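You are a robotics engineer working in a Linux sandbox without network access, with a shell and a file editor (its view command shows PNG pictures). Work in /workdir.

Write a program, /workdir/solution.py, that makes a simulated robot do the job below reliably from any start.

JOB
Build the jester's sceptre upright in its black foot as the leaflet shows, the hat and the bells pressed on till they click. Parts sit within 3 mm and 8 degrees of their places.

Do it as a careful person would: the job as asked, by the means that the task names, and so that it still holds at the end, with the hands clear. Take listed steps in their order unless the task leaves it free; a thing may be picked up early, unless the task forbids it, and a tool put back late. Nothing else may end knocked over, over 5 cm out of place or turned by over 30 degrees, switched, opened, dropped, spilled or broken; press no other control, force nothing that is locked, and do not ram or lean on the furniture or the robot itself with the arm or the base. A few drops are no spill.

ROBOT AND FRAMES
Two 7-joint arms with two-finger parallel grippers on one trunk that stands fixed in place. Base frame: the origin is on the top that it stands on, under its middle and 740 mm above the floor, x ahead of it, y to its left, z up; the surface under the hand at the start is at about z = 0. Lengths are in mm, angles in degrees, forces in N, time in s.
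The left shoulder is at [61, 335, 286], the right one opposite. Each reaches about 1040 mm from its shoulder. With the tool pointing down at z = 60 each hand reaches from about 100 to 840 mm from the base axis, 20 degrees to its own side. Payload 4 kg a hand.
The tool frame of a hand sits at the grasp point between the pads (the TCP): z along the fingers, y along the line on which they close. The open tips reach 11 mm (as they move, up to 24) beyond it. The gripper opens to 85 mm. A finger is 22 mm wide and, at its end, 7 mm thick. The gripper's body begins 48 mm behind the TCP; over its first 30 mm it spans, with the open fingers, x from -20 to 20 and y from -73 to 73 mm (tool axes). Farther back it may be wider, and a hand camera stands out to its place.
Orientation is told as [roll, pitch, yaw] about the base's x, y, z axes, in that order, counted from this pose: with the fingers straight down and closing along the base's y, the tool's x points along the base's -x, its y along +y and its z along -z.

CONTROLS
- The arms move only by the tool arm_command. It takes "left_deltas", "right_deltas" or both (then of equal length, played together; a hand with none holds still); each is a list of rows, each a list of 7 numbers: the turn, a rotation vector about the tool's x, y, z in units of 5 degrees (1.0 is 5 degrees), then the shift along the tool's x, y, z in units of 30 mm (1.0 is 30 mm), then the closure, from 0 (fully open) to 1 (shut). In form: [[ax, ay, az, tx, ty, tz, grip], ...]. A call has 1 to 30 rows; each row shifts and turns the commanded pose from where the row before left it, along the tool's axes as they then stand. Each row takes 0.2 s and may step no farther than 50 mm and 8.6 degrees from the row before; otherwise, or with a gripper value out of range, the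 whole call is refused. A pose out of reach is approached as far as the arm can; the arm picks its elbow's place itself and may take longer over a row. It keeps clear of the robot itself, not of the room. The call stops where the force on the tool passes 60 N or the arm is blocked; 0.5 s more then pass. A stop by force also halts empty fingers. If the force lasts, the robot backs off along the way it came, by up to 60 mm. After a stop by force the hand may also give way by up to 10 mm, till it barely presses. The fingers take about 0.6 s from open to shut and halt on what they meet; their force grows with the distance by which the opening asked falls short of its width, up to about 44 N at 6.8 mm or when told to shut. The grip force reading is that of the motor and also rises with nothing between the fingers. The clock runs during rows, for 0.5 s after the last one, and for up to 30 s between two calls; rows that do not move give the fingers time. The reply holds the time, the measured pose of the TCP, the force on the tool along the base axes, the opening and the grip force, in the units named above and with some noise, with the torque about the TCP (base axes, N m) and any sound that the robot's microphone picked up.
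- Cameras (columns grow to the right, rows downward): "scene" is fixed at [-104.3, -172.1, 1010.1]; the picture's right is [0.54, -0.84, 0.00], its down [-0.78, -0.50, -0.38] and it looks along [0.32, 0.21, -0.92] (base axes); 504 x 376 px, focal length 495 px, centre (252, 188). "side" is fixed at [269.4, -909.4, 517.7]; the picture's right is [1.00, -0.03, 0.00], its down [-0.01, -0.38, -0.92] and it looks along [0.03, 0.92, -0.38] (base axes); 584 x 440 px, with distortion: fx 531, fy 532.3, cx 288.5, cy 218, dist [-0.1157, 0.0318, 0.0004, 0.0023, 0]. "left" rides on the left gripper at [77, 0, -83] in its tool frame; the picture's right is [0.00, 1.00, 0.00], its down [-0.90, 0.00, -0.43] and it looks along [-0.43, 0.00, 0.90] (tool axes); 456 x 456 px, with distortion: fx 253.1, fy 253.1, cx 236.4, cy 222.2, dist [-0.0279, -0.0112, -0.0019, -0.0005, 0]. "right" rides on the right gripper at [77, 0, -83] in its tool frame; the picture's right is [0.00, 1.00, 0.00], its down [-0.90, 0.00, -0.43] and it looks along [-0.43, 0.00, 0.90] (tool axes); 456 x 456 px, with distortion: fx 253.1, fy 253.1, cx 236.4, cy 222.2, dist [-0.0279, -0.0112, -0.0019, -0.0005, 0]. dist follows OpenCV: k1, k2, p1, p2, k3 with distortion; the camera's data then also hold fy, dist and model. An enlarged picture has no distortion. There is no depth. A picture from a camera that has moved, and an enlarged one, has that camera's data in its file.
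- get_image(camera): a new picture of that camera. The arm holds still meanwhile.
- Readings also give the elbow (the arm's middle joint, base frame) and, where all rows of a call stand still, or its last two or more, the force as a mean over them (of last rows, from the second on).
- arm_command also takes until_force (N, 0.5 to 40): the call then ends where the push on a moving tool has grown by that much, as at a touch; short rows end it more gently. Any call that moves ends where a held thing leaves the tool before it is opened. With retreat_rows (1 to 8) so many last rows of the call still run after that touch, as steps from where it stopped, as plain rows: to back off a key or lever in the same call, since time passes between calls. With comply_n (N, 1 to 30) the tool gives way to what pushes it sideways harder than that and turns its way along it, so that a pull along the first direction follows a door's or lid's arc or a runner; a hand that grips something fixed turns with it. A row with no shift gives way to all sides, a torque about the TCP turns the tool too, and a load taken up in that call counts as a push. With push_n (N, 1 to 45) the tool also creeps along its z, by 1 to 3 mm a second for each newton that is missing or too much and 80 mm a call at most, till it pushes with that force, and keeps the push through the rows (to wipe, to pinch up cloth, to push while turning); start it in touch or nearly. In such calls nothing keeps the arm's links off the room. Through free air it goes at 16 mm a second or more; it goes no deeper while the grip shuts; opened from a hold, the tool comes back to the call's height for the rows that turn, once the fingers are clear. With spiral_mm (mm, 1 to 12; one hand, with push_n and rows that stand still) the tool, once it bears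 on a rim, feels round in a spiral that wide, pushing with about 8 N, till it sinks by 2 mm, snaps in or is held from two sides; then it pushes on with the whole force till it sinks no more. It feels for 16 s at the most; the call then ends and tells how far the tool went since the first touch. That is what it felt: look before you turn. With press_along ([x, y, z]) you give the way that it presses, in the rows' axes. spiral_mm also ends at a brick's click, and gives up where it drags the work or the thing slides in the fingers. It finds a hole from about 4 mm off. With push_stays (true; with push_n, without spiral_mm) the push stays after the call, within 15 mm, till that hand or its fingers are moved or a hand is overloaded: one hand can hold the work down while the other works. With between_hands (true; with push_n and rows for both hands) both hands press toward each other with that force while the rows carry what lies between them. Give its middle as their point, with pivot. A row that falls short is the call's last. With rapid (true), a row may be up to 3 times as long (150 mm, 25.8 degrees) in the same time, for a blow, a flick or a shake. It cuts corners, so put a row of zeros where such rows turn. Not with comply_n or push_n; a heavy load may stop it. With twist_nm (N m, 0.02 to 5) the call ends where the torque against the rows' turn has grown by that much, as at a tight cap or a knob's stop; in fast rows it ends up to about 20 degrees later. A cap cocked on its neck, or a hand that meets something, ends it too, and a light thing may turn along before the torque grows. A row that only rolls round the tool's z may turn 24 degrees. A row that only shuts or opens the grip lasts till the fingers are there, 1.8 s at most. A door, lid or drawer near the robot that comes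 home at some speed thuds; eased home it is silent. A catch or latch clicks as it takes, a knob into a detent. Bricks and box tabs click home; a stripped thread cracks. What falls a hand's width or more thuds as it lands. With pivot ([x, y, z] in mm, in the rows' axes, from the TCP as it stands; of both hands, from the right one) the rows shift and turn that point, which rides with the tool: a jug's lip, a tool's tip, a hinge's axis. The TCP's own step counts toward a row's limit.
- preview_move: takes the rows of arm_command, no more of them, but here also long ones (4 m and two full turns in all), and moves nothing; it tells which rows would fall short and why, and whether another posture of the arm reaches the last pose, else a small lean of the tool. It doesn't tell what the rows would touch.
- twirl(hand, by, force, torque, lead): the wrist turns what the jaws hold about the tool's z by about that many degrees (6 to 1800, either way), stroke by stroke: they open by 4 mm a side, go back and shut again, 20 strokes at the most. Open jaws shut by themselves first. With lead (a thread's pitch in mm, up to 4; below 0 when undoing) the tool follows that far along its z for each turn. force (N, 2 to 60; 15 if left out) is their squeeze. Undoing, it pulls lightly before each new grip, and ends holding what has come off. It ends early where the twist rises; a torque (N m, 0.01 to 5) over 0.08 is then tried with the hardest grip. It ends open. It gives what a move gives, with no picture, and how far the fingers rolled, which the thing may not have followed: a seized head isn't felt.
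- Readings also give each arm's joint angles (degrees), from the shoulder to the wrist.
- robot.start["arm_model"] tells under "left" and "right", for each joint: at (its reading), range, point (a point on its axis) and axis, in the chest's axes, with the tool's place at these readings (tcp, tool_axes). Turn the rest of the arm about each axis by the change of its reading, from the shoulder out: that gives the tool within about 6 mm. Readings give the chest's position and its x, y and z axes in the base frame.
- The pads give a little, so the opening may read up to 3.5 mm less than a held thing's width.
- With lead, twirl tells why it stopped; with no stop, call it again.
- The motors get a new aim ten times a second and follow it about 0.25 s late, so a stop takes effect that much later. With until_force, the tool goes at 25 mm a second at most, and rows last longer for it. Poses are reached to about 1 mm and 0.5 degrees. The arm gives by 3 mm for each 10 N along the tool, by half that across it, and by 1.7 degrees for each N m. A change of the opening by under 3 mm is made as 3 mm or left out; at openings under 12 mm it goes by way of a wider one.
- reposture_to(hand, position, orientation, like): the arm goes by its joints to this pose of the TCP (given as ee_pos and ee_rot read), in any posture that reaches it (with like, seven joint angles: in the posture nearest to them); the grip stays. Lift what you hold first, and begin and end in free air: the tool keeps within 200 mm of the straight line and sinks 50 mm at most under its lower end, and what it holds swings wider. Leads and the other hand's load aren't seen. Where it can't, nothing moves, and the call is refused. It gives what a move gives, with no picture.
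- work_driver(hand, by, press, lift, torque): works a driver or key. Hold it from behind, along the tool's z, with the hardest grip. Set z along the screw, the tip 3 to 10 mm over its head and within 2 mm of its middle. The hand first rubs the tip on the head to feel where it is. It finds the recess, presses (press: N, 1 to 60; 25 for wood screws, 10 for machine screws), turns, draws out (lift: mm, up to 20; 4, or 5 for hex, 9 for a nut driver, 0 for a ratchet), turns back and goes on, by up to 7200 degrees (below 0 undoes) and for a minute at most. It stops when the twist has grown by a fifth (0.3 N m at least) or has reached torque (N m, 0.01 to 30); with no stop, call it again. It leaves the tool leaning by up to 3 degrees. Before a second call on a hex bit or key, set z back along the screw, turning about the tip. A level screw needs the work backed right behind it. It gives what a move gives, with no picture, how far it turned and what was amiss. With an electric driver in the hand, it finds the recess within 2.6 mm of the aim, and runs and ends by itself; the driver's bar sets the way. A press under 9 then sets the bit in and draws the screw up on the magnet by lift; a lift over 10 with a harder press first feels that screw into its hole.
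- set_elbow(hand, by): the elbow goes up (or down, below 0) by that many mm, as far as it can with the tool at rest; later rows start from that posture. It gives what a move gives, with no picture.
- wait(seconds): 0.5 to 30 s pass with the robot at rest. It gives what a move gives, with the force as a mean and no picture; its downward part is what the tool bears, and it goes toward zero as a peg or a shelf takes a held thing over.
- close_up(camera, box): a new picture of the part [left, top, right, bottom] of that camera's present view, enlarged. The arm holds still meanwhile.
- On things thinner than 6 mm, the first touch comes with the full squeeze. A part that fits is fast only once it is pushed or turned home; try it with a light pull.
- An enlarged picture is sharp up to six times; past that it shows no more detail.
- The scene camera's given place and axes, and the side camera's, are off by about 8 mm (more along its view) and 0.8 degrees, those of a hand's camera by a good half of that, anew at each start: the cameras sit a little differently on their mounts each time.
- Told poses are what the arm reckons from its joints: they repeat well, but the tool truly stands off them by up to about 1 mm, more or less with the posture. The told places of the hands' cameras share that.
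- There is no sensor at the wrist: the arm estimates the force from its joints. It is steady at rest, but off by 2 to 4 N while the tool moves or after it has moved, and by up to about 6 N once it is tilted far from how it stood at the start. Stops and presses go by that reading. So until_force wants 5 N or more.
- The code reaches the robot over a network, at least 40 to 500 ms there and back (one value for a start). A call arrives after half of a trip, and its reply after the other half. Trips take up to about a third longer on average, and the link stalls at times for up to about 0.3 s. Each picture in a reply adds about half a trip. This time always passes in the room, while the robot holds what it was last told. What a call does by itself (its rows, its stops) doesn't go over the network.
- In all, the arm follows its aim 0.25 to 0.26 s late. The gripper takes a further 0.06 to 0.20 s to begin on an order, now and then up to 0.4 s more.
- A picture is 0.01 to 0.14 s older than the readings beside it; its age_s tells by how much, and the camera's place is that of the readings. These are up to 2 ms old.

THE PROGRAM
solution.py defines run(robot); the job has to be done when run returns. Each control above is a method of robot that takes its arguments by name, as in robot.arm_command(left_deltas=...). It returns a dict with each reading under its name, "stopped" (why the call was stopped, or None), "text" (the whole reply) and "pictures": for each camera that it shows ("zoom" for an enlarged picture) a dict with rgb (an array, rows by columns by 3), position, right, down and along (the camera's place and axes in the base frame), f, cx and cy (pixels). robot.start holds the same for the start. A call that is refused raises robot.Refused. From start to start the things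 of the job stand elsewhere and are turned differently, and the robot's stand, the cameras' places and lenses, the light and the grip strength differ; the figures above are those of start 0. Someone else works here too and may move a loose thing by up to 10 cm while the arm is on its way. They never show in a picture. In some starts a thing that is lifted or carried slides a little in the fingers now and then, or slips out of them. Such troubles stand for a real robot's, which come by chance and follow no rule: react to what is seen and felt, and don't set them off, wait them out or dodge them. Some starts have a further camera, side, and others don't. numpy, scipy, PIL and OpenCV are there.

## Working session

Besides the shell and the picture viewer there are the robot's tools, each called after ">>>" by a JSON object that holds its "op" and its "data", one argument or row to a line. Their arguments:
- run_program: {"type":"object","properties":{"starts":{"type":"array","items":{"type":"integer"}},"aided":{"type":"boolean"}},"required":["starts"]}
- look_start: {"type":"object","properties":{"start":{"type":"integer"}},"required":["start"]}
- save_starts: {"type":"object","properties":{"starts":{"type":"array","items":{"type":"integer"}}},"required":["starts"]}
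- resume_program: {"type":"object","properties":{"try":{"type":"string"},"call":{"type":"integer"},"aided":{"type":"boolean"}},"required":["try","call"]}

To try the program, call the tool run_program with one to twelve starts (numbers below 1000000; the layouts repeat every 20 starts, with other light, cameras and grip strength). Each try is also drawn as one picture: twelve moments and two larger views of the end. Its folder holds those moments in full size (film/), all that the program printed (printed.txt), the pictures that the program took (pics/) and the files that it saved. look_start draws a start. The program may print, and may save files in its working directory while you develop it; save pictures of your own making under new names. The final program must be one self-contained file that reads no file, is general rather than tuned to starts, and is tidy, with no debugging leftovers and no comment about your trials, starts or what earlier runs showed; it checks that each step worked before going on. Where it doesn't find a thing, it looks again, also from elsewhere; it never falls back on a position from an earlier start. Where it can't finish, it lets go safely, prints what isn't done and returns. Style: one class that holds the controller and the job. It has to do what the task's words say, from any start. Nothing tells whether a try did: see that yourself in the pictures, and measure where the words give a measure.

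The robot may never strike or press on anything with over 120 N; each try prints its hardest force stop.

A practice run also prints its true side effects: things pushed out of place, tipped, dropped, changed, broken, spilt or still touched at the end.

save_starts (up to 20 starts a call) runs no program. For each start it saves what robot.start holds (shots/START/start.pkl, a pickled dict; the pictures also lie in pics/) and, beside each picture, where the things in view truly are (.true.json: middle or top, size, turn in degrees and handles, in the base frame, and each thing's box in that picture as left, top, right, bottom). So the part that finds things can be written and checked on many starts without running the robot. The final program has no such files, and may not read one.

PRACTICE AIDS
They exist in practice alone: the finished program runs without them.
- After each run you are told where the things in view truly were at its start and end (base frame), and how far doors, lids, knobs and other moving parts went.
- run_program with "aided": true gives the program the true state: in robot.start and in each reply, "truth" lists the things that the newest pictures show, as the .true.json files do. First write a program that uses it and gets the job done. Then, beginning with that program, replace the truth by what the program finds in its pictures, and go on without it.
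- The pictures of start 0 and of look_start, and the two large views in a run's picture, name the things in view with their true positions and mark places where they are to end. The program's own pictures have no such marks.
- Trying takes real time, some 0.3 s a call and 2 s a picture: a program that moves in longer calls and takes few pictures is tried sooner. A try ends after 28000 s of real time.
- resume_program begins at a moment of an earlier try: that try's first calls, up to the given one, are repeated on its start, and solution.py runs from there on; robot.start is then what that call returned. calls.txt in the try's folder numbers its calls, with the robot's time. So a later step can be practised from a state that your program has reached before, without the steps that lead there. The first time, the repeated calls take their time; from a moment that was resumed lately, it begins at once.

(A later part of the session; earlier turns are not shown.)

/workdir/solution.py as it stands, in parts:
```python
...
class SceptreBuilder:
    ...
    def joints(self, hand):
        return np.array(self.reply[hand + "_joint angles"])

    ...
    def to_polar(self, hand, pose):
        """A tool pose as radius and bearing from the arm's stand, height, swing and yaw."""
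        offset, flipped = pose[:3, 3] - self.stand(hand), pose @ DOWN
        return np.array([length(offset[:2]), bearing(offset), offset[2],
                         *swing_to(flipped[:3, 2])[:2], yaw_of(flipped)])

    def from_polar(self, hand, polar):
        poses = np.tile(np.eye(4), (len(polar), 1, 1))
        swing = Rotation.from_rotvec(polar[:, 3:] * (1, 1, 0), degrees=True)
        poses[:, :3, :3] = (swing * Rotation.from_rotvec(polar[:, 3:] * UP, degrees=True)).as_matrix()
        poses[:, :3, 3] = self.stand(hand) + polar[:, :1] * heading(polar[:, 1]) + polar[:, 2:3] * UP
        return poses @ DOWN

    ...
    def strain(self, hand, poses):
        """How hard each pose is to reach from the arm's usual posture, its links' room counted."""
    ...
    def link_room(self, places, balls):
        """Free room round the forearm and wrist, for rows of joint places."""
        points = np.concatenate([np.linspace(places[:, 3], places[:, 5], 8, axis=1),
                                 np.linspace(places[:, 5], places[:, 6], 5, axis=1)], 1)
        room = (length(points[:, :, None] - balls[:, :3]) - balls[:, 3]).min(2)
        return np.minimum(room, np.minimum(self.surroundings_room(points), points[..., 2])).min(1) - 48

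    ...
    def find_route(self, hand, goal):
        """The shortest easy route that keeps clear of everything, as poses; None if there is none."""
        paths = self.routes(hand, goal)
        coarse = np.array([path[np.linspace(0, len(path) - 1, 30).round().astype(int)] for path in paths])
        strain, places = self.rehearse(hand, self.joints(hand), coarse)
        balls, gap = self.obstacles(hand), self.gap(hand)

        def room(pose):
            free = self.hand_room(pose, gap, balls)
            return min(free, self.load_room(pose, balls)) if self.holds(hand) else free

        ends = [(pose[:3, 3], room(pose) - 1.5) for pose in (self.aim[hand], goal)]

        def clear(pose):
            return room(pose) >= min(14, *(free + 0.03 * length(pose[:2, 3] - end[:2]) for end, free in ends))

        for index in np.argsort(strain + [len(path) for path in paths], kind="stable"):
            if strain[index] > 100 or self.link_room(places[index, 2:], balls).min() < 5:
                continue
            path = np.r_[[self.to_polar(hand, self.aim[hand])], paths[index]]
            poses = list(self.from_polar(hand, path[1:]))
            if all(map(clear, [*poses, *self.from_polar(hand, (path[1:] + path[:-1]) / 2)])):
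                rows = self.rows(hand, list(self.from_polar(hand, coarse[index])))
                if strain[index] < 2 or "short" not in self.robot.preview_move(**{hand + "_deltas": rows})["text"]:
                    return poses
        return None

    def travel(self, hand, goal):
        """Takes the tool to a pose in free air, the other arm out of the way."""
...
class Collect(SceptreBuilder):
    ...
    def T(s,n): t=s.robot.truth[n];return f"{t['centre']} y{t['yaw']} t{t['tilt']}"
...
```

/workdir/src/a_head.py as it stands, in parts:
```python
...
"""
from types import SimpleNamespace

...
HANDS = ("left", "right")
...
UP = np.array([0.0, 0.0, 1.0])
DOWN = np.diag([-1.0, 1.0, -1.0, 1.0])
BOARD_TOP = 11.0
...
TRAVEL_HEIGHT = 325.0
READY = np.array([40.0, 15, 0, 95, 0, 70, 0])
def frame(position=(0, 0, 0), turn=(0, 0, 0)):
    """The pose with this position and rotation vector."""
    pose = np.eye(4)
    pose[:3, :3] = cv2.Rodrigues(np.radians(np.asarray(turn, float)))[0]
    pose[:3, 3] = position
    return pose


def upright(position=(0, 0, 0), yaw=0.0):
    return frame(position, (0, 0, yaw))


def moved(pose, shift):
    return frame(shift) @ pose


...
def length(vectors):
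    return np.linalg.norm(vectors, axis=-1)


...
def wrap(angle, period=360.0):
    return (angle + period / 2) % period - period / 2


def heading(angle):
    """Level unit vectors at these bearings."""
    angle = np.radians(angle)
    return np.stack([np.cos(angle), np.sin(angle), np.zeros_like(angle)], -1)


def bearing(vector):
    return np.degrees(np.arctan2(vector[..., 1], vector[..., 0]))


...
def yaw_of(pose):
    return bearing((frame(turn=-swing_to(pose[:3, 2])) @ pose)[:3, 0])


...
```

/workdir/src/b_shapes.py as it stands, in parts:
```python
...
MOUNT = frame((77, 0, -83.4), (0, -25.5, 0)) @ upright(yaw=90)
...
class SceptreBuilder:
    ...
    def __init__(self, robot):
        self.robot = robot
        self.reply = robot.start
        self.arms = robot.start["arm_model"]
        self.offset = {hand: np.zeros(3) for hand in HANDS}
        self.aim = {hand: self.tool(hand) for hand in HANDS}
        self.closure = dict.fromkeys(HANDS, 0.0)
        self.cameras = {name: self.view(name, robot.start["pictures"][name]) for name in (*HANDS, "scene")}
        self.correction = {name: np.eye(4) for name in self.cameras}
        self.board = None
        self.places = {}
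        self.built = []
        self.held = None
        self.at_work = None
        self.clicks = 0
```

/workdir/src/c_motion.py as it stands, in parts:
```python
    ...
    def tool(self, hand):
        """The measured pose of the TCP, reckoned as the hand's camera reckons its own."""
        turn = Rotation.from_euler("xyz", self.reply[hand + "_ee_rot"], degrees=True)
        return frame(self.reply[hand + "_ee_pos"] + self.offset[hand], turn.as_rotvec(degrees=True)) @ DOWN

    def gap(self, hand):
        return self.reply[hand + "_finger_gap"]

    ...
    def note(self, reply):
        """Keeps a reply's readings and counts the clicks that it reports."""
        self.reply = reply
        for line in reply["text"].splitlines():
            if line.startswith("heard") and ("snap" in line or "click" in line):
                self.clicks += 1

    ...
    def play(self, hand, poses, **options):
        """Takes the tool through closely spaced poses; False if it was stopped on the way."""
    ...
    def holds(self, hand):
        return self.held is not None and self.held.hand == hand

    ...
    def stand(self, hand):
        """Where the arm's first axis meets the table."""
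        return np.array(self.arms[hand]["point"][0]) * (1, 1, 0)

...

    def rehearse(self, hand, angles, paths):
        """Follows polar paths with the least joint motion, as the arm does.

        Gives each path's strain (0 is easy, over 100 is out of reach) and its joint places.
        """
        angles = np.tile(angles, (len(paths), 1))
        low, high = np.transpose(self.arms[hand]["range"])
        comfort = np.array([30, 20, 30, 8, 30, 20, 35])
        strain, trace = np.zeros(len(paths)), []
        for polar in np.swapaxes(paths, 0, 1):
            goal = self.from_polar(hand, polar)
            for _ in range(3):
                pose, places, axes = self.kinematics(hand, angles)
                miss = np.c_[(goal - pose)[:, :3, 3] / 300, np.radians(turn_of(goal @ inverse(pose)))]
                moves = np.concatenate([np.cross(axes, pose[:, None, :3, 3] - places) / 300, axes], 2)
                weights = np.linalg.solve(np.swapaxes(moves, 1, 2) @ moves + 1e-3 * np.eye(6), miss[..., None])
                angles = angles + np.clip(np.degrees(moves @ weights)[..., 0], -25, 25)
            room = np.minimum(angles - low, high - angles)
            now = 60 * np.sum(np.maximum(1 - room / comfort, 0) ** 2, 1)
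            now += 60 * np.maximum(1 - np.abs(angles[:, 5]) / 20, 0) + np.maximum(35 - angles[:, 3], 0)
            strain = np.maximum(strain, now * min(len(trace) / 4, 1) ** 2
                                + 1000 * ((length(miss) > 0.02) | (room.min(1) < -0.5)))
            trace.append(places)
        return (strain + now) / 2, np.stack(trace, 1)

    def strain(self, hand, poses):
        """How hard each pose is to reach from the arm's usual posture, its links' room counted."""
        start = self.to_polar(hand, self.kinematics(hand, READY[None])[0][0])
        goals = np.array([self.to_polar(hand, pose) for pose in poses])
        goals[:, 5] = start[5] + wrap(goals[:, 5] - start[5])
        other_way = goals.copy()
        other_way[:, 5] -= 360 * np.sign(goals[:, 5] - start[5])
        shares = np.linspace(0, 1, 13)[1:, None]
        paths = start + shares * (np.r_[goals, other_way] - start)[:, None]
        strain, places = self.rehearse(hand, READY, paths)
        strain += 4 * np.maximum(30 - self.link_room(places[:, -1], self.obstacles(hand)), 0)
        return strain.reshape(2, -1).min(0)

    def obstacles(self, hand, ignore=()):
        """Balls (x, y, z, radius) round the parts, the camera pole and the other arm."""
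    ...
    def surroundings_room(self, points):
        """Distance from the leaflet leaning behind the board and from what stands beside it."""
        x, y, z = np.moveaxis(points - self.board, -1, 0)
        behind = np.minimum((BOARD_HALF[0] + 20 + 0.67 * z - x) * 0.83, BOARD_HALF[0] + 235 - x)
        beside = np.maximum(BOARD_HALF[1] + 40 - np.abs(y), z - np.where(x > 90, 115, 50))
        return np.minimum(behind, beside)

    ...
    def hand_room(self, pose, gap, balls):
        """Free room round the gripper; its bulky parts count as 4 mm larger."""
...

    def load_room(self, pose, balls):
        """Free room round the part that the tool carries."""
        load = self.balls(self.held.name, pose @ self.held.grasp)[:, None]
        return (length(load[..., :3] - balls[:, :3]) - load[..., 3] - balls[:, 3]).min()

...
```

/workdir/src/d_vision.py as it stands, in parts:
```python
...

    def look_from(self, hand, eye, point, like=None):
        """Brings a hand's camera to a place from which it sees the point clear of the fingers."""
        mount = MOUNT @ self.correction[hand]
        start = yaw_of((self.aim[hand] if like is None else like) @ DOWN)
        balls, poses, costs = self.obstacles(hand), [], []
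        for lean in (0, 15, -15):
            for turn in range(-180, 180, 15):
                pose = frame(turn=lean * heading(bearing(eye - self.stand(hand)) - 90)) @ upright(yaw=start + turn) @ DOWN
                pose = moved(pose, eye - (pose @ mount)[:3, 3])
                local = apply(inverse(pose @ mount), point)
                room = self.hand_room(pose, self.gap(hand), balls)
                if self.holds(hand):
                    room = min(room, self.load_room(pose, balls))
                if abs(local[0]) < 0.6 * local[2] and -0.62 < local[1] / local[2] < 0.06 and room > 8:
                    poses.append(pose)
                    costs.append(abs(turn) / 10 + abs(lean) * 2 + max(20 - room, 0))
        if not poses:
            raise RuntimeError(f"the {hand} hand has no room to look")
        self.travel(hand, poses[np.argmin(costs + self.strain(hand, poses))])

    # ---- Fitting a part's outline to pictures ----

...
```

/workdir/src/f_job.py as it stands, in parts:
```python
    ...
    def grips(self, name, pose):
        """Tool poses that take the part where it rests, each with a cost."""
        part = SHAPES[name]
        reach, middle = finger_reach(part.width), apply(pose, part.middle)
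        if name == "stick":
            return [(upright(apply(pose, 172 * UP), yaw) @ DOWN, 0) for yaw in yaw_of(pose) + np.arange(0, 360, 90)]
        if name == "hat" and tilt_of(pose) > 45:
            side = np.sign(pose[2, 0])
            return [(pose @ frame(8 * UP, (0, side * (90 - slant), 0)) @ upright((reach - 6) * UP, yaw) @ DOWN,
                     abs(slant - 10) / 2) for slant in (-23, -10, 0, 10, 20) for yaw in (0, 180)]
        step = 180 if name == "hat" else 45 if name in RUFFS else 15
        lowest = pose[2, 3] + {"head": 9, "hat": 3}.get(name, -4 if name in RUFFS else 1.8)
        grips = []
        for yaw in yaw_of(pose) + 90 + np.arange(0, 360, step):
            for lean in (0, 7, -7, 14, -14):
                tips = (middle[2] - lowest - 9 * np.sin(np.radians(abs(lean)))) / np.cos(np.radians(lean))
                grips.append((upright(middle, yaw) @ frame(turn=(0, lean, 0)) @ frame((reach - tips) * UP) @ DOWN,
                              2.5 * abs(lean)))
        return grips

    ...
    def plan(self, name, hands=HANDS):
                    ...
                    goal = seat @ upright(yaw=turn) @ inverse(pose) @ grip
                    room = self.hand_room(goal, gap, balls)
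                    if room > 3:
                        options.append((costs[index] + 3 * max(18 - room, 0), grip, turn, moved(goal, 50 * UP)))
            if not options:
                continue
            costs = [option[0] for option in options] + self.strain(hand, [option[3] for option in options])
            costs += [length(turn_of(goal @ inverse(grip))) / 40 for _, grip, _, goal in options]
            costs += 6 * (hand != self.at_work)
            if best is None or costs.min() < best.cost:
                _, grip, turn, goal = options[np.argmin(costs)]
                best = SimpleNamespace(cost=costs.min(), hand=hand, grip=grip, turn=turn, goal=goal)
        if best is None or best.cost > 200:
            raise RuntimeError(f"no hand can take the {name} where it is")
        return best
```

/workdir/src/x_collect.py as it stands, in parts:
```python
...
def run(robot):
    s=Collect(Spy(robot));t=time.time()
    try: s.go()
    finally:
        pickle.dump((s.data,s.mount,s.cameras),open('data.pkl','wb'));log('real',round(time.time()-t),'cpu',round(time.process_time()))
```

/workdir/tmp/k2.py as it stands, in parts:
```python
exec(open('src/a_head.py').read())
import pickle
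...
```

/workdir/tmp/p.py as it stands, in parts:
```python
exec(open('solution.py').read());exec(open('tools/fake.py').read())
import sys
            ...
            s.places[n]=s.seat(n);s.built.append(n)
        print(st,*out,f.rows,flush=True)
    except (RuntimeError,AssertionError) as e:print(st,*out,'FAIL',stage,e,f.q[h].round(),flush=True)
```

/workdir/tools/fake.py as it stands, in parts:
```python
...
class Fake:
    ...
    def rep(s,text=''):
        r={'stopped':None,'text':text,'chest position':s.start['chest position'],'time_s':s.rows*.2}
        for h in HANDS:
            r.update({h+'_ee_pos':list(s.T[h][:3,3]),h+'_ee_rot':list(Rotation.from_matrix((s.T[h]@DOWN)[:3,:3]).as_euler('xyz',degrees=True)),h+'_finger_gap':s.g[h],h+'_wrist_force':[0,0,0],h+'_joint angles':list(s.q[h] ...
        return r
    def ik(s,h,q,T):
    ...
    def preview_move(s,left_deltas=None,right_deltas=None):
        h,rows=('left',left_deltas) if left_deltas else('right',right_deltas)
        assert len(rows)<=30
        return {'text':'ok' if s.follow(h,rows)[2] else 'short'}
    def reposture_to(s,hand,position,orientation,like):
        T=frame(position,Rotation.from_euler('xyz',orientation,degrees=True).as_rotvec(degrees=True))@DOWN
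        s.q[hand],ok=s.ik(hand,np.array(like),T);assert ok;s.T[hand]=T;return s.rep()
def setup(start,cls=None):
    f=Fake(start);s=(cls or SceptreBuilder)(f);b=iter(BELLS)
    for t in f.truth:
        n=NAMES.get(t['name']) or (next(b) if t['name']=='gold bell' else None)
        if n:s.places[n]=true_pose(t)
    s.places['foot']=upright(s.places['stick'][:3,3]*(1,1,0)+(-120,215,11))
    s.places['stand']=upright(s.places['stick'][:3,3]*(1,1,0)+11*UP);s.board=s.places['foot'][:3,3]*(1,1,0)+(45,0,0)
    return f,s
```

View /workdir/tmp/a.png

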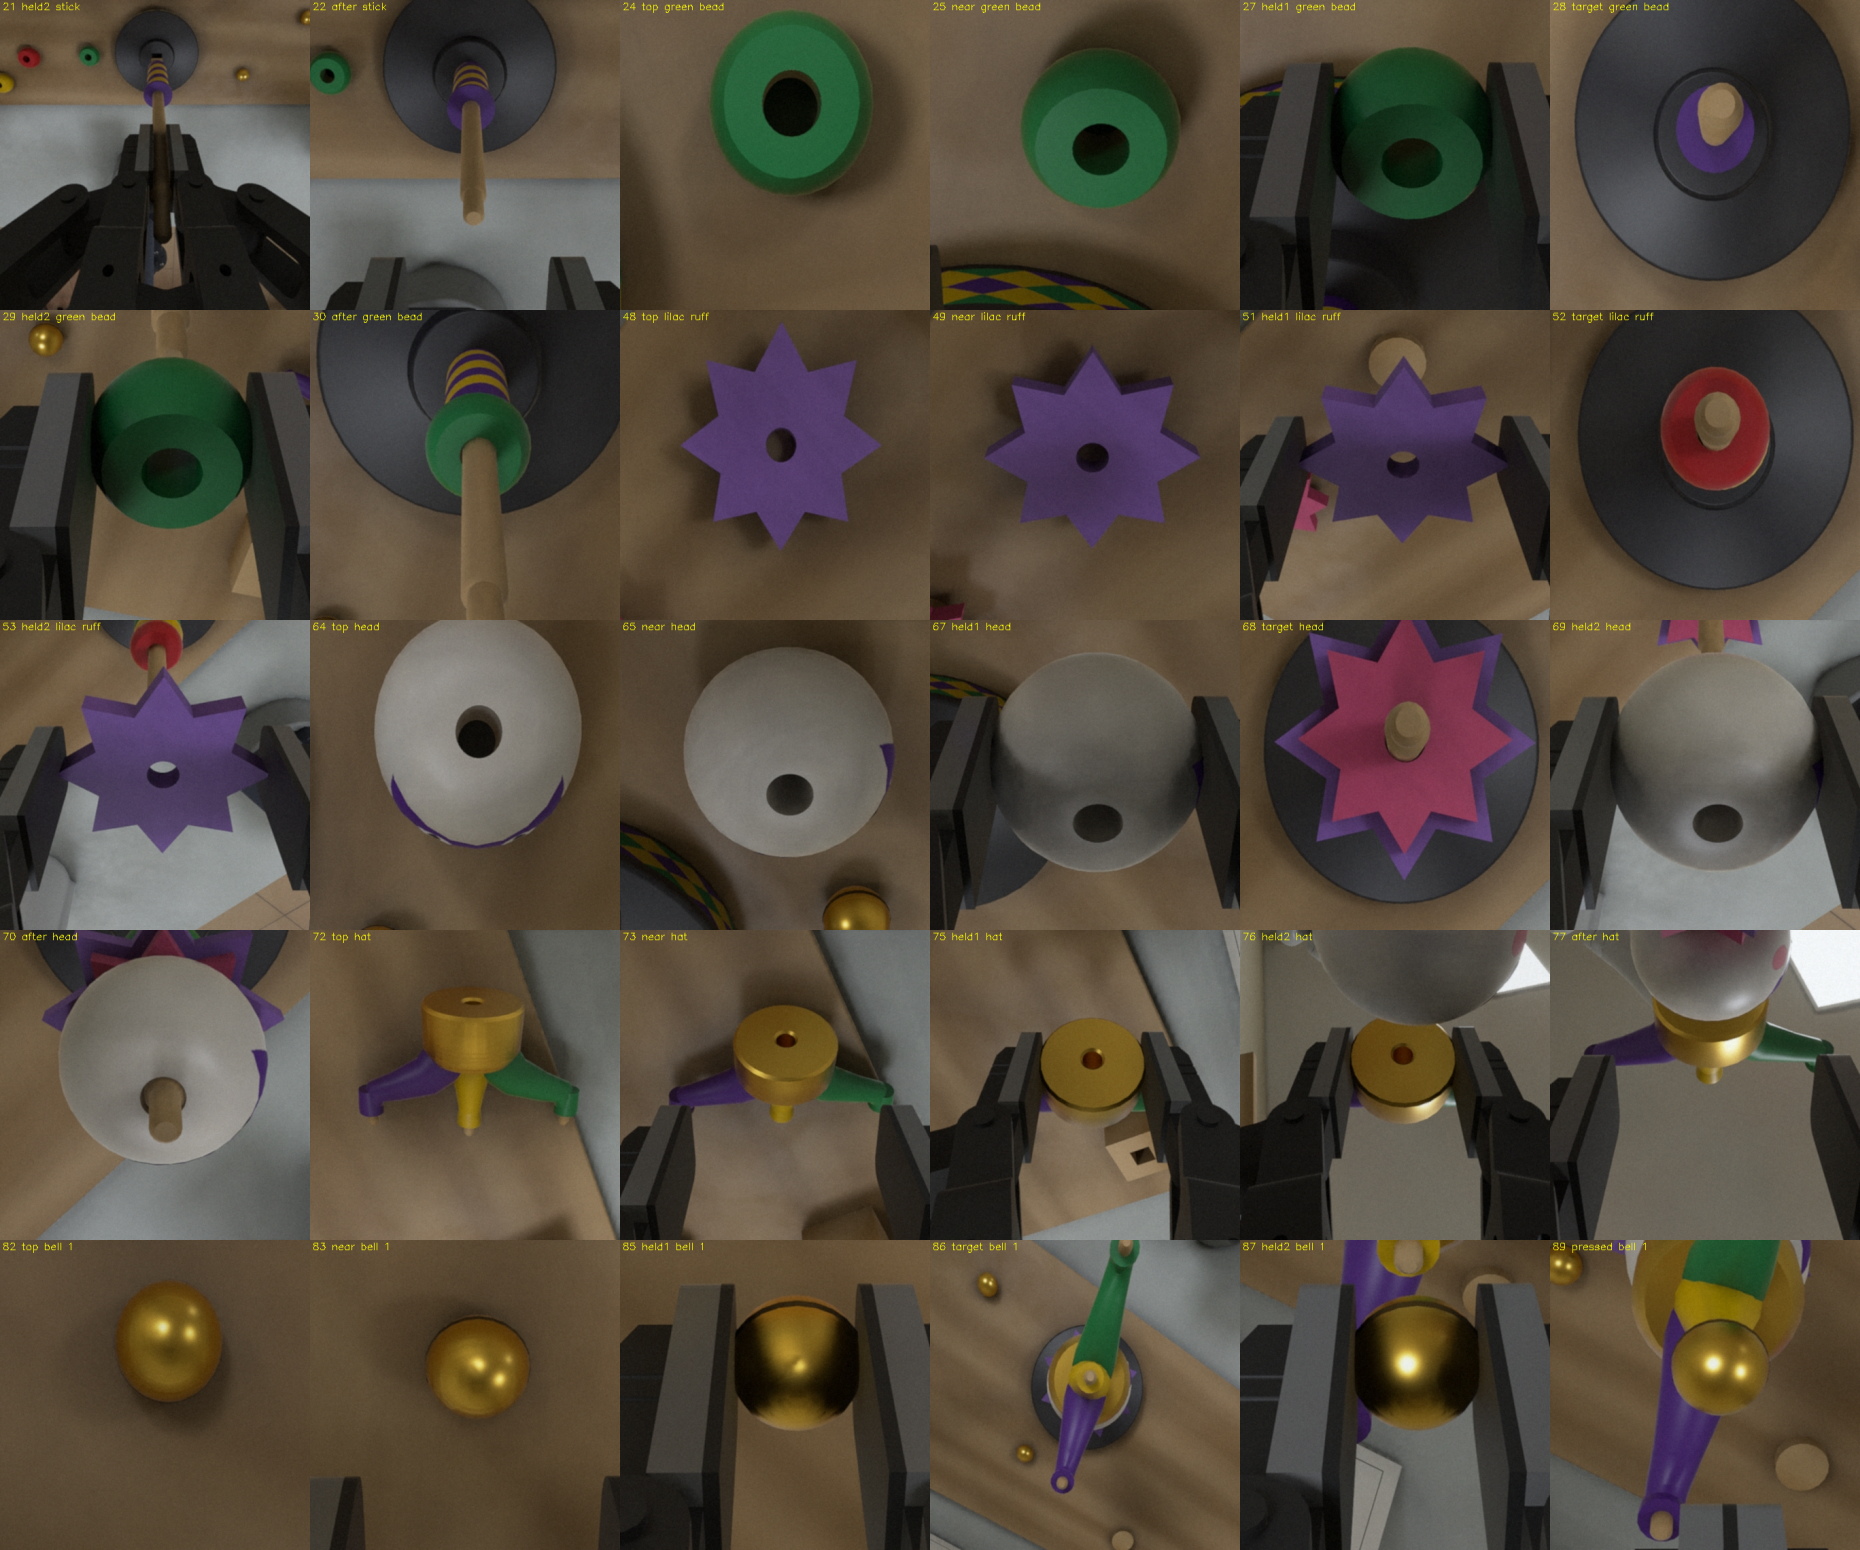

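```bash
cd /workdir; export OMP_NUM_THREADS=1 OPENBLAS_NUM_THREADS=1; sed -i 's/(s.data,s.mount,s.cameras)/(s.data,None,s.cameras)/' src/x_collect.py; cat src/{a_head,b_shapes,c_motion,d_vision,f_job,x_collect}.py > solution.py
cat > tmp/q.py <<'E'
src=open('solution.py').read()
src=src.replace("        return None\n\n    def travel","""        if 1:
            print('  noroute',hand,self.joints(hand).round(),self.to_polar(hand,self.aim[hand]).round(),self.to_polar(hand,goal).round(),'ends',[round(e[1],1) for e in ends])
            i=np.argsort(strain)[:8]
            print('    strain',strain[i].round(),'link',[round(self.link_room(places[k,2:],balls).min()) for k in i],'room',[round(min(map(room,self.from_polar(hand,paths[k]))),1) for k in i])
        return None\n\n    def travel""")
open('tmp/sol_dbg.py','w').write(src)
exec(open('tmp/p.py').read().replace("solution.py","tmp/sol_dbg.py"))
print(s.arms['left']['range'],s.arms['left']['point'])
E
time python3 tmp/q.py 0 2 5 10 13 11 14
```

```text
  noroute left [-45.   8.  12.  89.  -2.  83. 112.] [370.  55. 355.   0.   0. 125.] [638. -59. 271.   0.   0.  15.] ends [np.float64(237.8), np.float64(83.5)]
    strain [1. 5. 5. 5. 5. 5. 5. 5.] link [-27, 0, 0, 0, 0, 0, 0, 0] room [np.float64(-52.2), np.float64(-26.7), np.float64(-26.7), np.float64(-26.7), np.float64(-26.7), np.float64(-26.7), np.float64(-26.7), np.float64(-26.7)]
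  noroute left [-45.   8.  12.  89.  -2.  83. 112.] [370.  55. 355.   0.   0. 125.] [638. -59. 271.   0.   0.  15.] ends [np.float64(237.8), np.float64(83.5)]
    strain [1. 5. 5. 5. 5. 5. 5. 5.] link [-27, 0, 0, 0, 0, 0, 0, 0] room [np.float64(-52.2), np.float64(-26.7), np.float64(-26.7), np.float64(-26.7), np.float64(-26.7), np.float64(-26.7), np.float64(-26.7), np.float64(-26.7)]
0 l6 FAIL stick look the left hand finds no clear way [-45.   8.  12.  89.  -2.  83. 112.]
  noroute left [ 34.  57. -56.  81.  53.  73.  35.] [532. -58.  99.   5.  -5.  47.] [416. -45. 327.   0.   0.  45.] ends [np.float64(12.2), np.float64(57.7)]
    strain [0. 2. 2. 2. 2. 2. 2. 2.] link [13, 37, 37, 37, 37, 37, 37, 37] room [np.float64(-18.7), np.float64(-2.3), np.float64(-2.3), np.float64(-2.3), np.float64(-2.3), np.float64(-2.3), np.float64(-2.3), np.float64(-2.3)]
  noroute left [ 34.  57. -56.  81.  53.  73.  35.] [532. -58.  99.   5.  -5.  47.] [370.  55. 355.   0.   0. 160.] ends [np.float64(12.2), np.float64(253.3)]
    strain [0. 6. 6. 6. 6. 6. 6. 6.] link [46, 120, 120, 120, 120, 120, 120, 88] room [np.float64(6.2), np.float64(-2.3), np.float64(-2.3), np.float64(-2.3), np.float64(-2.3), np.float64(-2.3), np.float64(-2.3), np.float64(-2.3)]
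  noroute left [ 34.  57. -56.  81.  53.  73.  35.] [532. -58.  99.   5.  -5.  47.] [ 370.   55.  355.    0.    0. -125.] ends [np.float64(12.2), np.float64(278.9)]
    strain [0. 5. 5. 5. 6. 6. 6. 6.] link [46, 120, 120, 120, 120, 120, 120, 88] room [np.float64(6.0), np.float64(-2.3), np.float64(-2.3), np.float64(-2.3), np.float64(-2.3), np.float64(-2.3), np.float64(-2.3), np.float64(-2.3)]
  noroute left [ 34.  57. -56.  81.  53.  73.  35.] [532. -58.  99.   5.  -5.  47.] [370.  55. 355.   0.   0. 145.] ends [np.float64(12.2), np.float64(256.1)]
    strain [0. 6. 6. 6. 6. 6. 6. 6.] link [46, 88, 88, 88, 88, 88, 88, 88] room [np.float64(6.2), np.float64(-2.3), np.float64(-2.3), np.float64(-2.3), np.float64(-2.3), np.float64(-2.3), np.float64(-2.3), np.float64(-2.3)]
  noroute left [ 34.  57. -56.  81.  53.  73.  35.] [532. -58.  99.   5.  -5.  47.] [370.  55. 355.   0.   0. -35.] ends [np.float64(12.2), np.float64(256.1)]
    strain [0. 3. 3. 3. 5. 5. 5. 5.] link [50, 149, 149, 149, 88, 88, 88, 88] room [np.float64(3.1), np.float64(-2.3), np.float64(-2.3), np.float64(-2.3), np.float64(-2.3), np.float64(-2.3), np.float64(-2.3), np.float64(-2.3)]
2 l6 l0 l0 l18 l0 l0 l2 l65 l18 FAIL bell 1 look2 the left hand cannot draw back [ 34.  57. -56.  81.  53.  73.  35.]
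  noroute right [ 64.  36.  70. 134. -45.  59.  17.] [237.  26.  99.   5.  13. 158.] [282.  55. 327.   0.   0. 165.] ends [np.float64(10.8), np.float64(71.6)]
    strain [0. 0. 0. 0. 0. 0. 0. 0.] link [8, 37, 25, 37, 37, 26, 25, 37] room [np.float64(-24.1), np.float64(-4.9), np.float64(-4.9), np.float64(-4.9), np.float64(-4.9), np.float64(-4.9), np.float64(-4.9), np.float64(-4.9)]
  noroute right [ 19.  48. -64. 111.  51.  64. -15.] [367.  56.  99.  -7.  -0. -87.] [256.  21. 323.   0.   0. -90.] ends [np.float64(18.0), np.float64(74.1)]
    strain [0. 0. 0. 0. 0. 0. 0. 0.] link [-16, 29, 29, 29, 29, 29, 29, 29] room [np.float64(-32.6), np.float64(12.9), np.float64(12.9), np.float64(12.9), np.float64(12.9), np.float64(12.9), np.float64(12.9), np.float64(12.9)]
  noroute right [ 19.  48. -64. 111.  51.  64. -15.] [367.  56.  99.  -7.  -0. -87.] [370. -55. 355.   0.   0. 162.] ends [np.float64(18.0), np.float64(268.3)]
    strain [0. 0. 0. 0. 0. 0. 0. 0.] link [-18, 78, 78, 78, 50, 50, 50, 50] room [np.float64(-20.5), np.float64(13.1), np.float64(13.1), np.float64(13.1), np.float64(13.1), np.float64(13.1), np.float64(13.1), np.float64(13.1)]
  noroute right [ 19.  48. -64. 111.  51.  64. -15.] [367.  56.  99.  -7.  -0. -87.] [370. -55. 355.   0.   0. 125.] ends [np.float64(18.0), np.float64(278.9)]
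    strain [0. 0. 0. 0. 0. 0. 0. 0.] link [-19, 78, 78, 78, 50, 50, 50, 50] room [np.float64(-25.3), np.float64(13.1), np.float64(13.1), np.float64(13.1), np.float64(13.1), np.float64(13.1), np.float64(13.1), np.float64(13.1)]
  noroute right [ 19.  48. -64. 111.  51.  64. -15.] [367.  56.  99.  -7.  -0. -87.] [370. -55. 355.   0.   0.  35.] ends [np.float64(18.0), np.float64(256.1)]
    strain [0. 0. 0. 0. 0. 0. 0. 0.] link [-22, 78, 78, 78, 78, 78, 78, 78] room [np.float64(-27.7), np.float64(13.1), np.float64(13.1), np.float64(13.1), np.float64(13.1), np.float64(13.1), np.float64(13.1), np.float64(13.1)]
  noroute right [ 19.  48. -64. 111.  51.  64. -15.] [367.  56.  99.  -7.  -0. -87.] [ 370.  -55.  355.    0.    0. -145.] ends [np.float64(18.0), np.float64(256.1)]
    strain [0. 0. 0. 0. 2. 2. 2. 2.] link [-18, 78, 78, 78, 50, 50, 50, 50] room [np.float64(-29.0), np.float64(13.1), np.float64(13.1), np.float64(13.1), np.float64(13.1), np.float64(13.1), np.float64(13.1), np.float64(13.1)]
5 r6 r1 r0 r0 r0 r0 r4 r0 r35 r1 r18 FAIL bell 3 look2 the right hand cannot draw back [ 19.  48. -64. 111.  51.  64. -15.]
  noroute left [ 49.  37.   8.  44.  -5. 100. 137.] [565. -46. 363.  -0.  -0.   0.] [370.  55. 355.   0.   0. 125.] ends [np.float64(100.7), np.float64(237.8)]
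    strain [0. 0. 0. 0. 0. 0. 0. 0.] link [2, 2, 2, 2, 2, 2, 2, 1] room [np.float64(-16.3), np.float64(-16.3), np.float64(-16.3), np.float64(-16.3), np.float64(-16.3), np.float64(-16.3), np.float64(-16.3), np.float64(-16.3)]
  noroute left [ 49.  37.   8.  44.  -5. 100. 137.] [565. -46. 363.  -0.  -0.   0.] [ 370.   55.  355.    0.    0. -125.] ends [np.float64(100.7), np.float64(237.8)]
    strain [0. 0. 0. 0. 0. 0. 0. 0.] link [2, 2, 2, 2, 2, 2, 2, 2] room [np.float64(-26.6), np.float64(-26.6), np.float64(-26.6), np.float64(-26.6), np.float64(-26.6), np.float64(-26.6), np.float64(-26.6), np.float64(-26.6)]
  noroute left [ 49.  37.   8.  44.  -5. 100. 137.] [565. -46. 363.  -0.  -0.   0.] [370.  55. 355.   0.   0. 145.] ends [np.float64(100.7), np.float64(225.2)]
    strain [0. 0. 0. 0. 0. 0. 0. 0.] link [2, 2, 2, 2, 2, 2, 2, 1] room [np.float64(-20.3), np.float64(-20.3), np.float64(-20.3), np.float64(-20.3), np.float64(-20.3), np.float64(-20.3), np.float64(-20.3), np.float64(-20.4)]
  noroute left [ 49.  37.   8.  44.  -5. 100. 137.] [565. -46. 363.  -0.  -0.   0.] [370.  55. 355.   0.   0. -35.] ends [np.float64(100.7), np.float64(246.5)]
    strain [0. 0. 0. 0. 0. 0. 0. 0.] link [2, 2, 2, 2, 2, 2, 1, 2] room [np.float64(-39.3), np.float64(-39.3), np.float64(-39.3), np.float64(-39.3), np.float64(-39.3), np.float64(-39.3), np.float64(-39.3), np.float64(-39.3)]
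10 FAIL park the left hand cannot draw back [ 49.  37.   8.  44.  -5. 100. 137.]
  noroute right [-129.  -41.  -75.  101.  -39.   92. -123.] [344.  -6. 295.   0.  -0.   0.] [370. -55. 355.   0.   0.  15.] ends [np.float64(69.5), np.float64(244.6)]
    strain [585. 585. 585. 585. 586. 586. 586. 586.] link [217, 229, 229, 229, 229, 229, 229, 229] room [np.float64(81.0), np.float64(83.2), np.float64(83.2), np.float64(83.2), np.float64(83.2), np.float64(83.2), np.float64(83.2), np.float64(83.2)]
  noroute right [-129.  -41.  -75.  101.  -39.   92. -123.] [344.  -6. 295.   0.  -0.   0.] [370. -55. 355.   0.   0. 125.] ends [np.float64(69.5), np.float64(292.0)]
    strain [610. 610. 610. 610. 634. 635. 635. 635.] link [241, 241, 241, 248, 200, 229, 229, 229] room [np.float64(83.2), np.float64(83.2), np.float64(83.2), np.float64(82.8), np.float64(75.7), np.float64(83.2), np.float64(83.2), np.float64(83.2)]
  noroute right [-129.  -41.  -75.  101.  -39.   92. -123.] [344.  -6. 295.   0.  -0.   0.] [370. -55. 355.   0.   0.  35.] ends [np.float64(69.5), np.float64(246.5)]
    strain [589. 589. 589. 591. 591. 592. 592. 592.] link [229, 229, 229, 217, 227, 229, 229, 229] room [np.float64(83.2), np.float64(83.2), np.float64(83.2), np.float64(81.0), np.float64(82.8), np.float64(83.2), np.float64(83.2), np.float64(83.2)]
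  noroute right [-129.  -41.  -75.  101.  -39.   92. -123.] [344.  -6. 295.   0.  -0.   0.] [ 370.  -55.  355.    0.    0. -145.] ends [np.float64(69.5), np.float64(246.5)]
    strain [628. 629. 629. 629. 681. 681. 682. 684.] link [248, 241, 241, 241, 249, 249, 248, 241] room [np.float64(82.8), np.float64(83.2), np.float64(83.2), np.float64(83.2), np.float64(82.8), np.float64(82.8), np.float64(82.8), np.float64(83.2)]
13 FAIL park the right hand cannot draw back [-129.  -41.  -75.  101.  -39.   92. -123.]
  noroute right [ 28.  20.  -3. 135.  -4.  39. 168.] [206.  36.  99.  -4.  13.  16.] [410.  66. 323.   0.   0. 105.] ends [np.float64(30.8), np.float64(74.1)]
    strain [ 0. 11. 15. 15. 17. 17. 17. 17.] link [7, 127, 126, 126, 119, 95, 95, 94] room [np.float64(-26.8), np.float64(15.2), np.float64(15.1), np.float64(15.1), np.float64(14.6), np.float64(15.2), np.float64(15.2), np.float64(15.1)]
11 r6 r0 r0 r0 r0 r0 r4 r0 r18 r37 r46 FAIL bell 3 look the right hand has no room to look [  50.   16.  -21.   86.   13.   91. -147.]
  noroute left [ 40.  28.   2.  59.  -1.  93. 142.] [514. -39. 362.   0.  -0.  -0.] [370.  55. 355.   0.   0. 125.] ends [np.float64(94.7), np.float64(237.8)]
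    strain [0. 0. 0. 0. 0. 0. 0. 0.] link [27, 27, 27, 27, 27, 27, 27, 27] room [np.float64(-11.1), np.float64(-11.1), np.float64(-11.1), np.float64(11.5), np.float64(11.5), np.float64(11.5), np.float64(11.5), np.float64(11.5)]
  noroute left [ 40.  28.   2.  59.  -1.  93. 142.] [514. -39. 362.   0.  -0.  -0.] [ 370.   55.  355.    0.    0. -125.] ends [np.float64(94.7), np.float64(237.8)]
    strain [0. 0. 0. 0. 0. 0. 0. 0.] link [28, 28, 28, 28, 28, 28, 28, 29] room [np.float64(-0.7), np.float64(-0.7), np.float64(-0.7), np.float64(-0.7), np.float64(-0.7), np.float64(-0.7), np.float64(-0.7), np.float64(-11.1)]
  noroute left [ 40.  28.   2.  59.  -1.  93. 142.] [514. -39. 362.   0.  -0.  -0.] [370.  55. 355.   0.   0. 145.] ends [np.float64(94.7), np.float64(225.2)]
    strain [0. 0. 0. 0. 0. 0. 0. 0.] link [27, 27, 27, 27, 27, 27, 27, 27] room [np.float64(7.2), np.float64(7.2), np.float64(-23.8), np.float64(7.2), np.float64(-23.8), np.float64(7.2), np.float64(7.2), np.float64(7.2)]
  noroute right [-31.  66. -99. 131.  66.  80. -73.] [ 282.   20.  107.    0.    0. -153.] [241.  54. 246. 109.  29. 105.] ends [np.float64(46.0), np.float64(14.6)]
    strain [ 60. 563. 569. 569. 577. 577. 581. 581.] link [-43, -58, -56, -56, -70, -70, -73, -73] room [np.float64(12.6), np.float64(11.7), np.float64(12.6), np.float64(12.6), np.float64(11.7), np.float64(11.7), np.float64(-24.8), np.float64(-24.8)]
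  noroute right [  4.  23. -27. 132.  12.  42. -19.] [ 216.   27.   99.   -5.   13. -158.] [ 212.   56.  323.    0.    0. -105.] ends [np.float64(24.5), np.float64(35.6)]
    strain [0. 0. 0. 0. 0. 0. 0. 0.] link [32, 57, 57, 57, 57, 57, 57, 57] room [np.float64(-25.1), np.float64(15.0), np.float64(15.0), np.float64(15.0), np.float64(15.0), np.float64(15.0), np.float64(15.0), np.float64(15.0)]
14 r6 r0 r0 r0 r0 r0 r3 r45 [-35.  84. -15. 134. -45.  75.  15.][109.  29. 105.] r18 r36 FAIL bell 3 plan no hand can take the bell 3 where it is [ 16.  16. -62.  94.  14.  93.  -5.]
[[-175.0, 175.0], [-126.0, 126.0], [-175.0, 175.0], [2.0, 145.0], [-175.0, 175.0], [-117.0, 117.0], [-175.0, 175.0]] [[60.0, 330.0, -128.3], [63.4, 334.1, 0.0], [144.6, 275.3, 185.1], [217.7, 206.6, 370.1], [377.2, 72.7, 380.5], [460.1, 7.0, 385.8], [460.0, 7.1, 218.4]]
real	0m39.610s
user	0m37.847s
sys	0m0.240s
```

```bash
cd /workdir; export OMP_NUM_THREADS=1 OPENBLAS_NUM_THREADS=1; python3 - <<'E'
import re
s=open('src/c_motion.py').read()
s=s.replace('''    def rehearse(self, hand, angles, paths):
        """Follows polar paths with the least joint motion, as the arm does.
''','''    def rehearse(self, hand, angles, paths, elbow_up=False):
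        """Follows polar paths with the least joint motion, as the arm does, or with the elbow kept up.
''')
s=s.replace('''                weights = np.linalg.solve(np.swapaxes''','''                moves[:, 2] *= not elbow_up
                weights = np.linalg.solve(np.swapaxes''')
s=s.replace("self.rehearse(hand, READY, paths)","self.rehearse(hand, READY, paths, elbow_up=True)")
i=s.index("    def load_room")
s=s[:i]+'''    def room(self, hand, pose, balls):
        """Free room round the gripper as it is now and round the part that it carries."""
        room = self.hand_room(pose, self.gap(hand), balls)
        if self.holds(hand):
            load = self.balls(self.held.name, pose @ self.held.grasp)[:, None]
            room = min(room, (length(load[..., :3] - balls[:, :3]) - load[..., 3] - balls[:, 3]).min(),
                       self.surroundings_room(load[..., :3]).min() - 10, load[..., 2].min() - BOARD_TOP)
        return room

    def easiest(self, hand, poses, costs, least_room=8.0, ignore=()):
        """The pose with the least cost, strain and want of room."""
        poses, costs, balls = np.array(poses), np.array(costs, float), self.obstacles(hand, ignore)
        best, lowest = None, 250.0
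        for batch in np.array_split(np.argsort(costs), len(costs) // 48 + 1):
            if len(batch) == 0 or costs[batch[0]] > lowest:
                break
            room = np.array([self.room(hand, pose, balls) for pose in poses[batch]])
            total = costs[batch] + self.strain(hand, poses[batch]) + np.maximum(20 - room, 0)
            total[room < least_room] = np.inf
            if total.min() < lowest:
                best, lowest = poses[batch[total.argmin()]], total.min()
        if best is None:
            raise RuntimeError(f"the {hand} hand has no room there")
        return best

    # ---- Moves through free air ----

    def routes(self, hand, goal, scatter):
        """Polar paths to a pose, turning either way round: direct, or over the top by scattered corners."""
        start, end = self.to_polar(hand, self.aim[hand]), self.to_polar(hand, goal)
        near = start[5] + wrap(end[5] - start[5])
        routes = []
        for end[5] in (near, near - 360 * np.sign(near - start[5])):
            routes.append(np.array([start, end]))
            for height in np.unique(np.maximum([0, 170, TRAVEL_HEIGHT, TRAVEL_HEIGHT + 60], max(start[2], end[2]))):
                reach = np.sqrt(max(705 ** 2 - (height + 25) ** 2, 400 ** 2))
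                first, last = (np.r_[min(polar[0], reach), polar[1], height, polar[3:]] for polar in (start, end))
                half = (first + last) / 2
                for middle in (half, np.r_[330, half[1:]], np.r_[330, first[1:]], np.r_[330, last[1:]],
                               np.r_[first[:3], last[3:]], np.r_[last[:3], first[3:]],
                               np.r_[last[:3], 0, 0, last[5]], np.r_[first[:3], 0, 0, first[5]]):
                    shake = scatter * self.dice.normal(0, (50, 7, 30, 5, 5, 20), (3, 6))
                    routes.append(np.array([start, *(shake + [first, middle, last]), end]))
        return [self.pace(route) for route in routes]

    @staticmethod
    def pace(corners):
        """Splits a polar route into rows that start and end gently."""
        path = []
        for a, b in zip(corners, corners[1:]):
            change = b - a
            way = length(change[:3] * (1, np.radians(max(a[0], b[0])), 1))
            rows = max(way / 42, (length(change[3:5]) + abs(change[5])) / 8)
            if rows > 1e-3:
                speeds = np.r_[0.4, np.ones(int(np.ceil(max(rows - 0.8, 0)))), 0.4]
                path.extend(a + np.outer(np.cumsum(speeds) / speeds.sum(), change))
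        return np.array(path + [corners[-1]])

    def find_route(self, hand, goal):
        """A short, easy route that keeps clear of everything, as poses; None if there is none."""
        balls, start = self.obstacles(hand), self.to_polar(hand, self.aim[hand])
        ends = [(pose[:2, 3], self.room(hand, pose, balls) - 1.5) for pose in (self.aim[hand], goal)]
        best, lowest = None, 300.0
        for scatter in (0, 0.5, 1, 1, 1.5):
            paths = self.routes(hand, goal, scatter)
            coarse = np.array([path[np.linspace(0, len(path) - 1, 30).round().astype(int)] for path in paths])
            strain, places = self.rehearse(hand, self.joints(hand), coarse)
            costs = strain + [len(path) for path in paths]
            for index in np.argsort(costs, kind="stable"):
                if costs[index] >= lowest:
                    break
                links = self.link_room(places[index], balls)
                cost = costs[index] + 3 * max(min(25, links[0], links[-1]) - links.min(), 0) + max(20 - links[-1], 0)
                if cost >= lowest or links.min() < min(5, links[0] - 1) or strain[index] > 100:
                    continue
                path = np.repeat(np.r_[[start], paths[index]], 2, 0)
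                squeeze = 0.0
                for pose in self.from_polar(hand, (path[2:] + path[1:-1]) / 2):
                    room = self.room(hand, pose, balls)
                    wanted = min(16, *(free + 0.03 * length(pose[:2, 3] - end) for end, free in ends))
                    squeeze = max(squeeze, 8 * (wanted - room) if room >= min(wanted, 5) else np.inf)
                    if cost + squeeze >= lowest:
                        break
                else:
                    if strain[index] < 2 or self.previewed(hand, self.from_polar(hand, coarse[index])):
                        best, lowest = list(self.from_polar(hand, paths[index])), cost + squeeze
            if best is not None and lowest < len(best) + strain.min() + 25:
                break
        return best

    def previewed(self, hand, poses):
        """Whether the robot itself expects to reach all these poses."""
        return "short" not in self.robot.preview_move(**{hand + "_deltas": self.rows(hand, poses)})["text"]

    def travel(self, hand, goal):
        """Takes the tool to a pose in free air, the other arm out of the way and the elbow up."""
        other = HANDS[hand == "left"]
        if self.at_work == other:
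            self.park(other)
        self.at_work = hand
        poses = self.find_route(hand, goal)
        if poses is None:
            self.park(hand)
            self.at_work = hand
            poses = self.find_route(hand, goal)
        if poses is None:
            raise RuntimeError(f"the {hand} hand finds no clear way")
        if not self.play(hand, poses):
            raise RuntimeError(f"the {hand} hand was stopped on its way")
        if abs(np.prod(np.sin(np.radians(self.joints(hand)[1:3])))) > 0.2:
            self.note(self.robot.set_elbow(hand=hand, by=200))
            self.aim[hand] = self.tool(hand)

    def park(self, hand):
        """Swings the arm out to its own side and restores its usual posture there."""
        side = 1 if hand == "left" else -1
        yaw = yaw_of(self.aim[hand] @ DOWN) - bearing(self.aim[hand][:3, 3] - self.stand(hand))
        for out, turn in product((55, 25, 0), (np.clip(yaw % 360, 70, 290), 180)):
            polar = np.array([[370, angle * side, TRAVEL_HEIGHT + 30, 0, 0, angle * side + turn] for angle in (out, 55)])
            reached, home = self.from_polar(hand, polar)
            poses = self.find_route(hand, reached)
            if poses is not None:
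                break
        if poses is None or not self.play(hand, poses):
            raise RuntimeError(f"the {hand} hand cannot draw back")
        self.at_work = None
        posture = np.array([-55.0, 10, 0, 90, 0, 80, side * (180 - turn)])
        if np.abs(self.joints(hand) - posture).max() > 25:
            self.note(self.robot.reposture_to(hand=hand, position=home[:3, 3].tolist(), like=posture.tolist(),
                                              orientation=[0.0, 0.0, float(wrap(polar[1, 5]))]))
            self.aim[hand] = self.tool(hand)
'''
open('src/c_motion.py','w').write(s)
s=open('src/a_head.py').read()
s=s.replace("from types import","from itertools import product\nfrom types import")
open('src/a_head.py','w').write(s)
s=open('src/b_shapes.py').read()
s=s.replace("        self.clicks = 0\n","        self.clicks = 0\n        self.dice = np.random.default_rng(0)\n")
open('src/b_shapes.py','w').write(s)
s=open('src/d_vision.py').read()
i=s.index("    def look_from");j=s.index("    # ---- Fitting")
s=s[:i]+'''    def look_from(self, hand, eye, point, like=None):
        """Brings a hand's camera to this place, or near it, so that it sees the point clear of the fingers."""
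        mount = MOUNT @ self.correction[hand]
        start = yaw_of((self.aim[hand] if like is None else like) @ DOWN)
        sideways = heading(bearing(eye - self.stand(hand)) - 90)
        shifts = [np.zeros(3), 70 * UP, *(way * heading(angle) + rise * UP for angle in range(0, 360, 60)
                                          for way, rise in ((35, 0), (75, 0), (75, 90)))]
        poses, costs = [], []
        for lean, turn in product((0, 15, -15), range(-180, 180, 15)):
            pose = frame(turn=lean * sideways) @ upright(yaw=start + turn) @ DOWN
            camera = pose @ mount
            for shift in shifts:
                x, y, z = (point - eye - shift) @ camera[:3, :3]
                if abs(x) < 0.55 * z and -0.62 * z < y < 0.06 * z:
                    poses.append(moved(pose, eye + shift - camera[:3, 3]))
                    costs.append(abs(turn) / 10 + abs(lean) * 2 + length(shift))
        self.travel(hand, self.easiest(hand, poses, costs))

'''+s[j:]
open('src/d_vision.py','w').write(s)
s=open('src/f_job.py').read()
s=s.replace('''            for lean in (0, 7, -7, 14, -14):
                tips = (middle[2] - lowest - 9 * np.sin(np.radians(abs(lean)))) / np.cos(np.radians(lean))
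                grips.append((upright(middle, yaw) @ frame(turn=(0, lean, 0)) @ frame((reach - tips) * UP) @ DOWN,
                              2.5 * abs(lean)))''','''            for lean in (0, 8, -8, 16, -16, 24, -24):
                aside = np.clip(-lean / 3.5, -6, 6) * (name != "hat")
                cosine, sine, _ = heading(abs(lean))
                tips = (middle[2] - lowest - (10 - abs(aside)) * sine) / cosine
                grips.append((upright(middle, yaw) @ frame(turn=(0, lean, 0)) @ frame((aside, 0, reach - tips)) @ DOWN,
                              2.5 * abs(lean)))''')
s=s.replace("costs += 6 * (hand != self.at_work)","costs += 6 * (hand != self.at_work) + max(length(pose[:3, 3] - self.stand(hand)) - 520, 0) / 8")
open('src/f_job.py','w').write(s)
s=open('tools/fake.py').read()
s=s.replace("def setup(","""    def set_elbow(s,hand,by):
        q=s.q[hand].copy()
        for _ in range(40):
            t=q.copy();t[2]-=np.clip(t[2],-6,6);t,ok=s.ik(hand,t,s.T[hand])
            if not ok:break
            q=t
        s.q[hand]=q;s.elbows=getattr(s,'elbows',0)+1;return s.rep()
def setup(""")
open('tools/fake.py','w').write(s)
E
cat src/{a_head,b_shapes,c_motion,d_vision,f_job,x_collect}.py > solution.py
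sed -i 's/print(st,\*out,f.rows,flush=True)/print(st,*out,f.rows,getattr(f,"elbows",0),round(time.process_time()),flush=True)/' tmp/p.py
(python3 tmp/p.py 0 1 2 3 4 5 6 7 8 9 > tmp/o1 2>&1 & python3 tmp/p.py 10 11 12 13 14 15 16 17 18 19 > tmp/o2 2>&1; wait); cat tmp/o1 tmp/o2
```

```text
0 r6 r0 r1 r0 r0 r5 r19 r50 [  6.  64.   0. 130. -64.  94.  13.][ 87.  50. 120.] r28 r21 r53 965 4 13
1 r6 r0 r0 r0 r0 r6 r1 r0 r12 r0 r15 800 2 24
2 r6 r6 r0 r4 r3 r12 r2 r67 r20 r20 r4 790 4 35
<string>:298: UserWarning: Gimbal lock detected. Setting third angle to zero since it is not possible to uniquely determine all angles.
<string>:567: UserWarning: Gimbal lock detected. Setting third angle to zero since it is not possible to uniquely determine all angles.
3 r6 r1 r0 r6 r8 r17 r2 r25 [ 15.  58.   0.  98. -62. 102. 159.][ 64.  64. -45.] r0 r0 r5 848 7 45
4 r6 r0 r1 r0 r0 r5 r0 r52 [  5.  83.   0. 137. -67. 102.  40.][109.  29. 105.] r20 r66 r45 910 4 57
5 r6 r13 r0 r0 r0 r1 r4 r0 r40 r1 r20 854 5 67
6 r6 r0 r2 r0 r5 r14 r4 r0 r24 r11 r21 799 3 77
7 r6 r0 r0 r0 r0 r5 r0 r37 [  8.  64.   2. 130. -64.  96.  14.][ 87.  50. 120.] r39 r21 r62 891 4 89
8 r6 r0 r0 r4 r5 r14 r0 r0 r10 r21 r21 754 2 99
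9 r6 r0 r19 r25 r0 r6 r15 r9 [  0.  54.  13. 129. -66.  99.   6.][ 87.  23. 105.] r20 r12 r21 857 4 110
10 r6 r0 r0 r0 r0 r0 r95 r38 [-22.  81.  -1. 135. -48.  89.  28.][109.  29. 105.] r40 r44 FAIL bell 2 look2 the right hand cannot draw back [138. -87.  66. 137.  53. 104. -92.]
11 r6 r0 r0 r0 r0 r3 r4 r6 r20 r42 r53 824 4 24
12 r6 r0 r0 r0 r0 r5 r0 r20 [ 20.  48.   0. 108. -49.  96. 162.][ 40.  69. -30.] r60 r66 r63 897 5 37
13 r6 r0 r0 r0 r0 r6 r4 r36 [ 113. -115.  125.  135.  -23.   29.  -27.][113.   0.  90.] r20 r30 r34 851 7 48
14 r6 r0 r0 r0 r0 r0 r3 r42 [-21.  81.   0. 135. -48.  90.  29.][109.  29. 105.] r20 r41 r64 895 8 60
<string>:298: UserWarning: Gimbal lock detected. Setting third angle to zero since it is not possible to uniquely determine all angles.
15 r6 r3 r0 r0 r0 r1 r0 r10 [-11.  54.  10. 127. -58.  97.   4.][ 87.  23. 105.] r40 r17 r21 798 4 70
16 r6 r0 r0 r0 r0 r6 r0 r36 [-10.  80.   0. 133. -69. 104.  34.][113.   0.  90.] r20 r7 r41 845 3 81
17 r6 r0 r1 r1 r3 r12 r3 r9 [ 14.  55.  14. 115. -67. 105.  -5.][ 78.  45. 120.] r6 r11 r20 860 3 91
18 r6 r19 r0 r0 r0 r0 r38 r21 [  79.   41.    0.  109.   38.   94. -160.][-61. -35. 120.] r0 r21 r42 841 3 102
19 r6 r0 r0 r0 r0 r1 r21 r9 [-13.  53.   7. 127. -58.  95.   3.][ 87.  23. 105.] r20 r72 r14 877 3 114
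```

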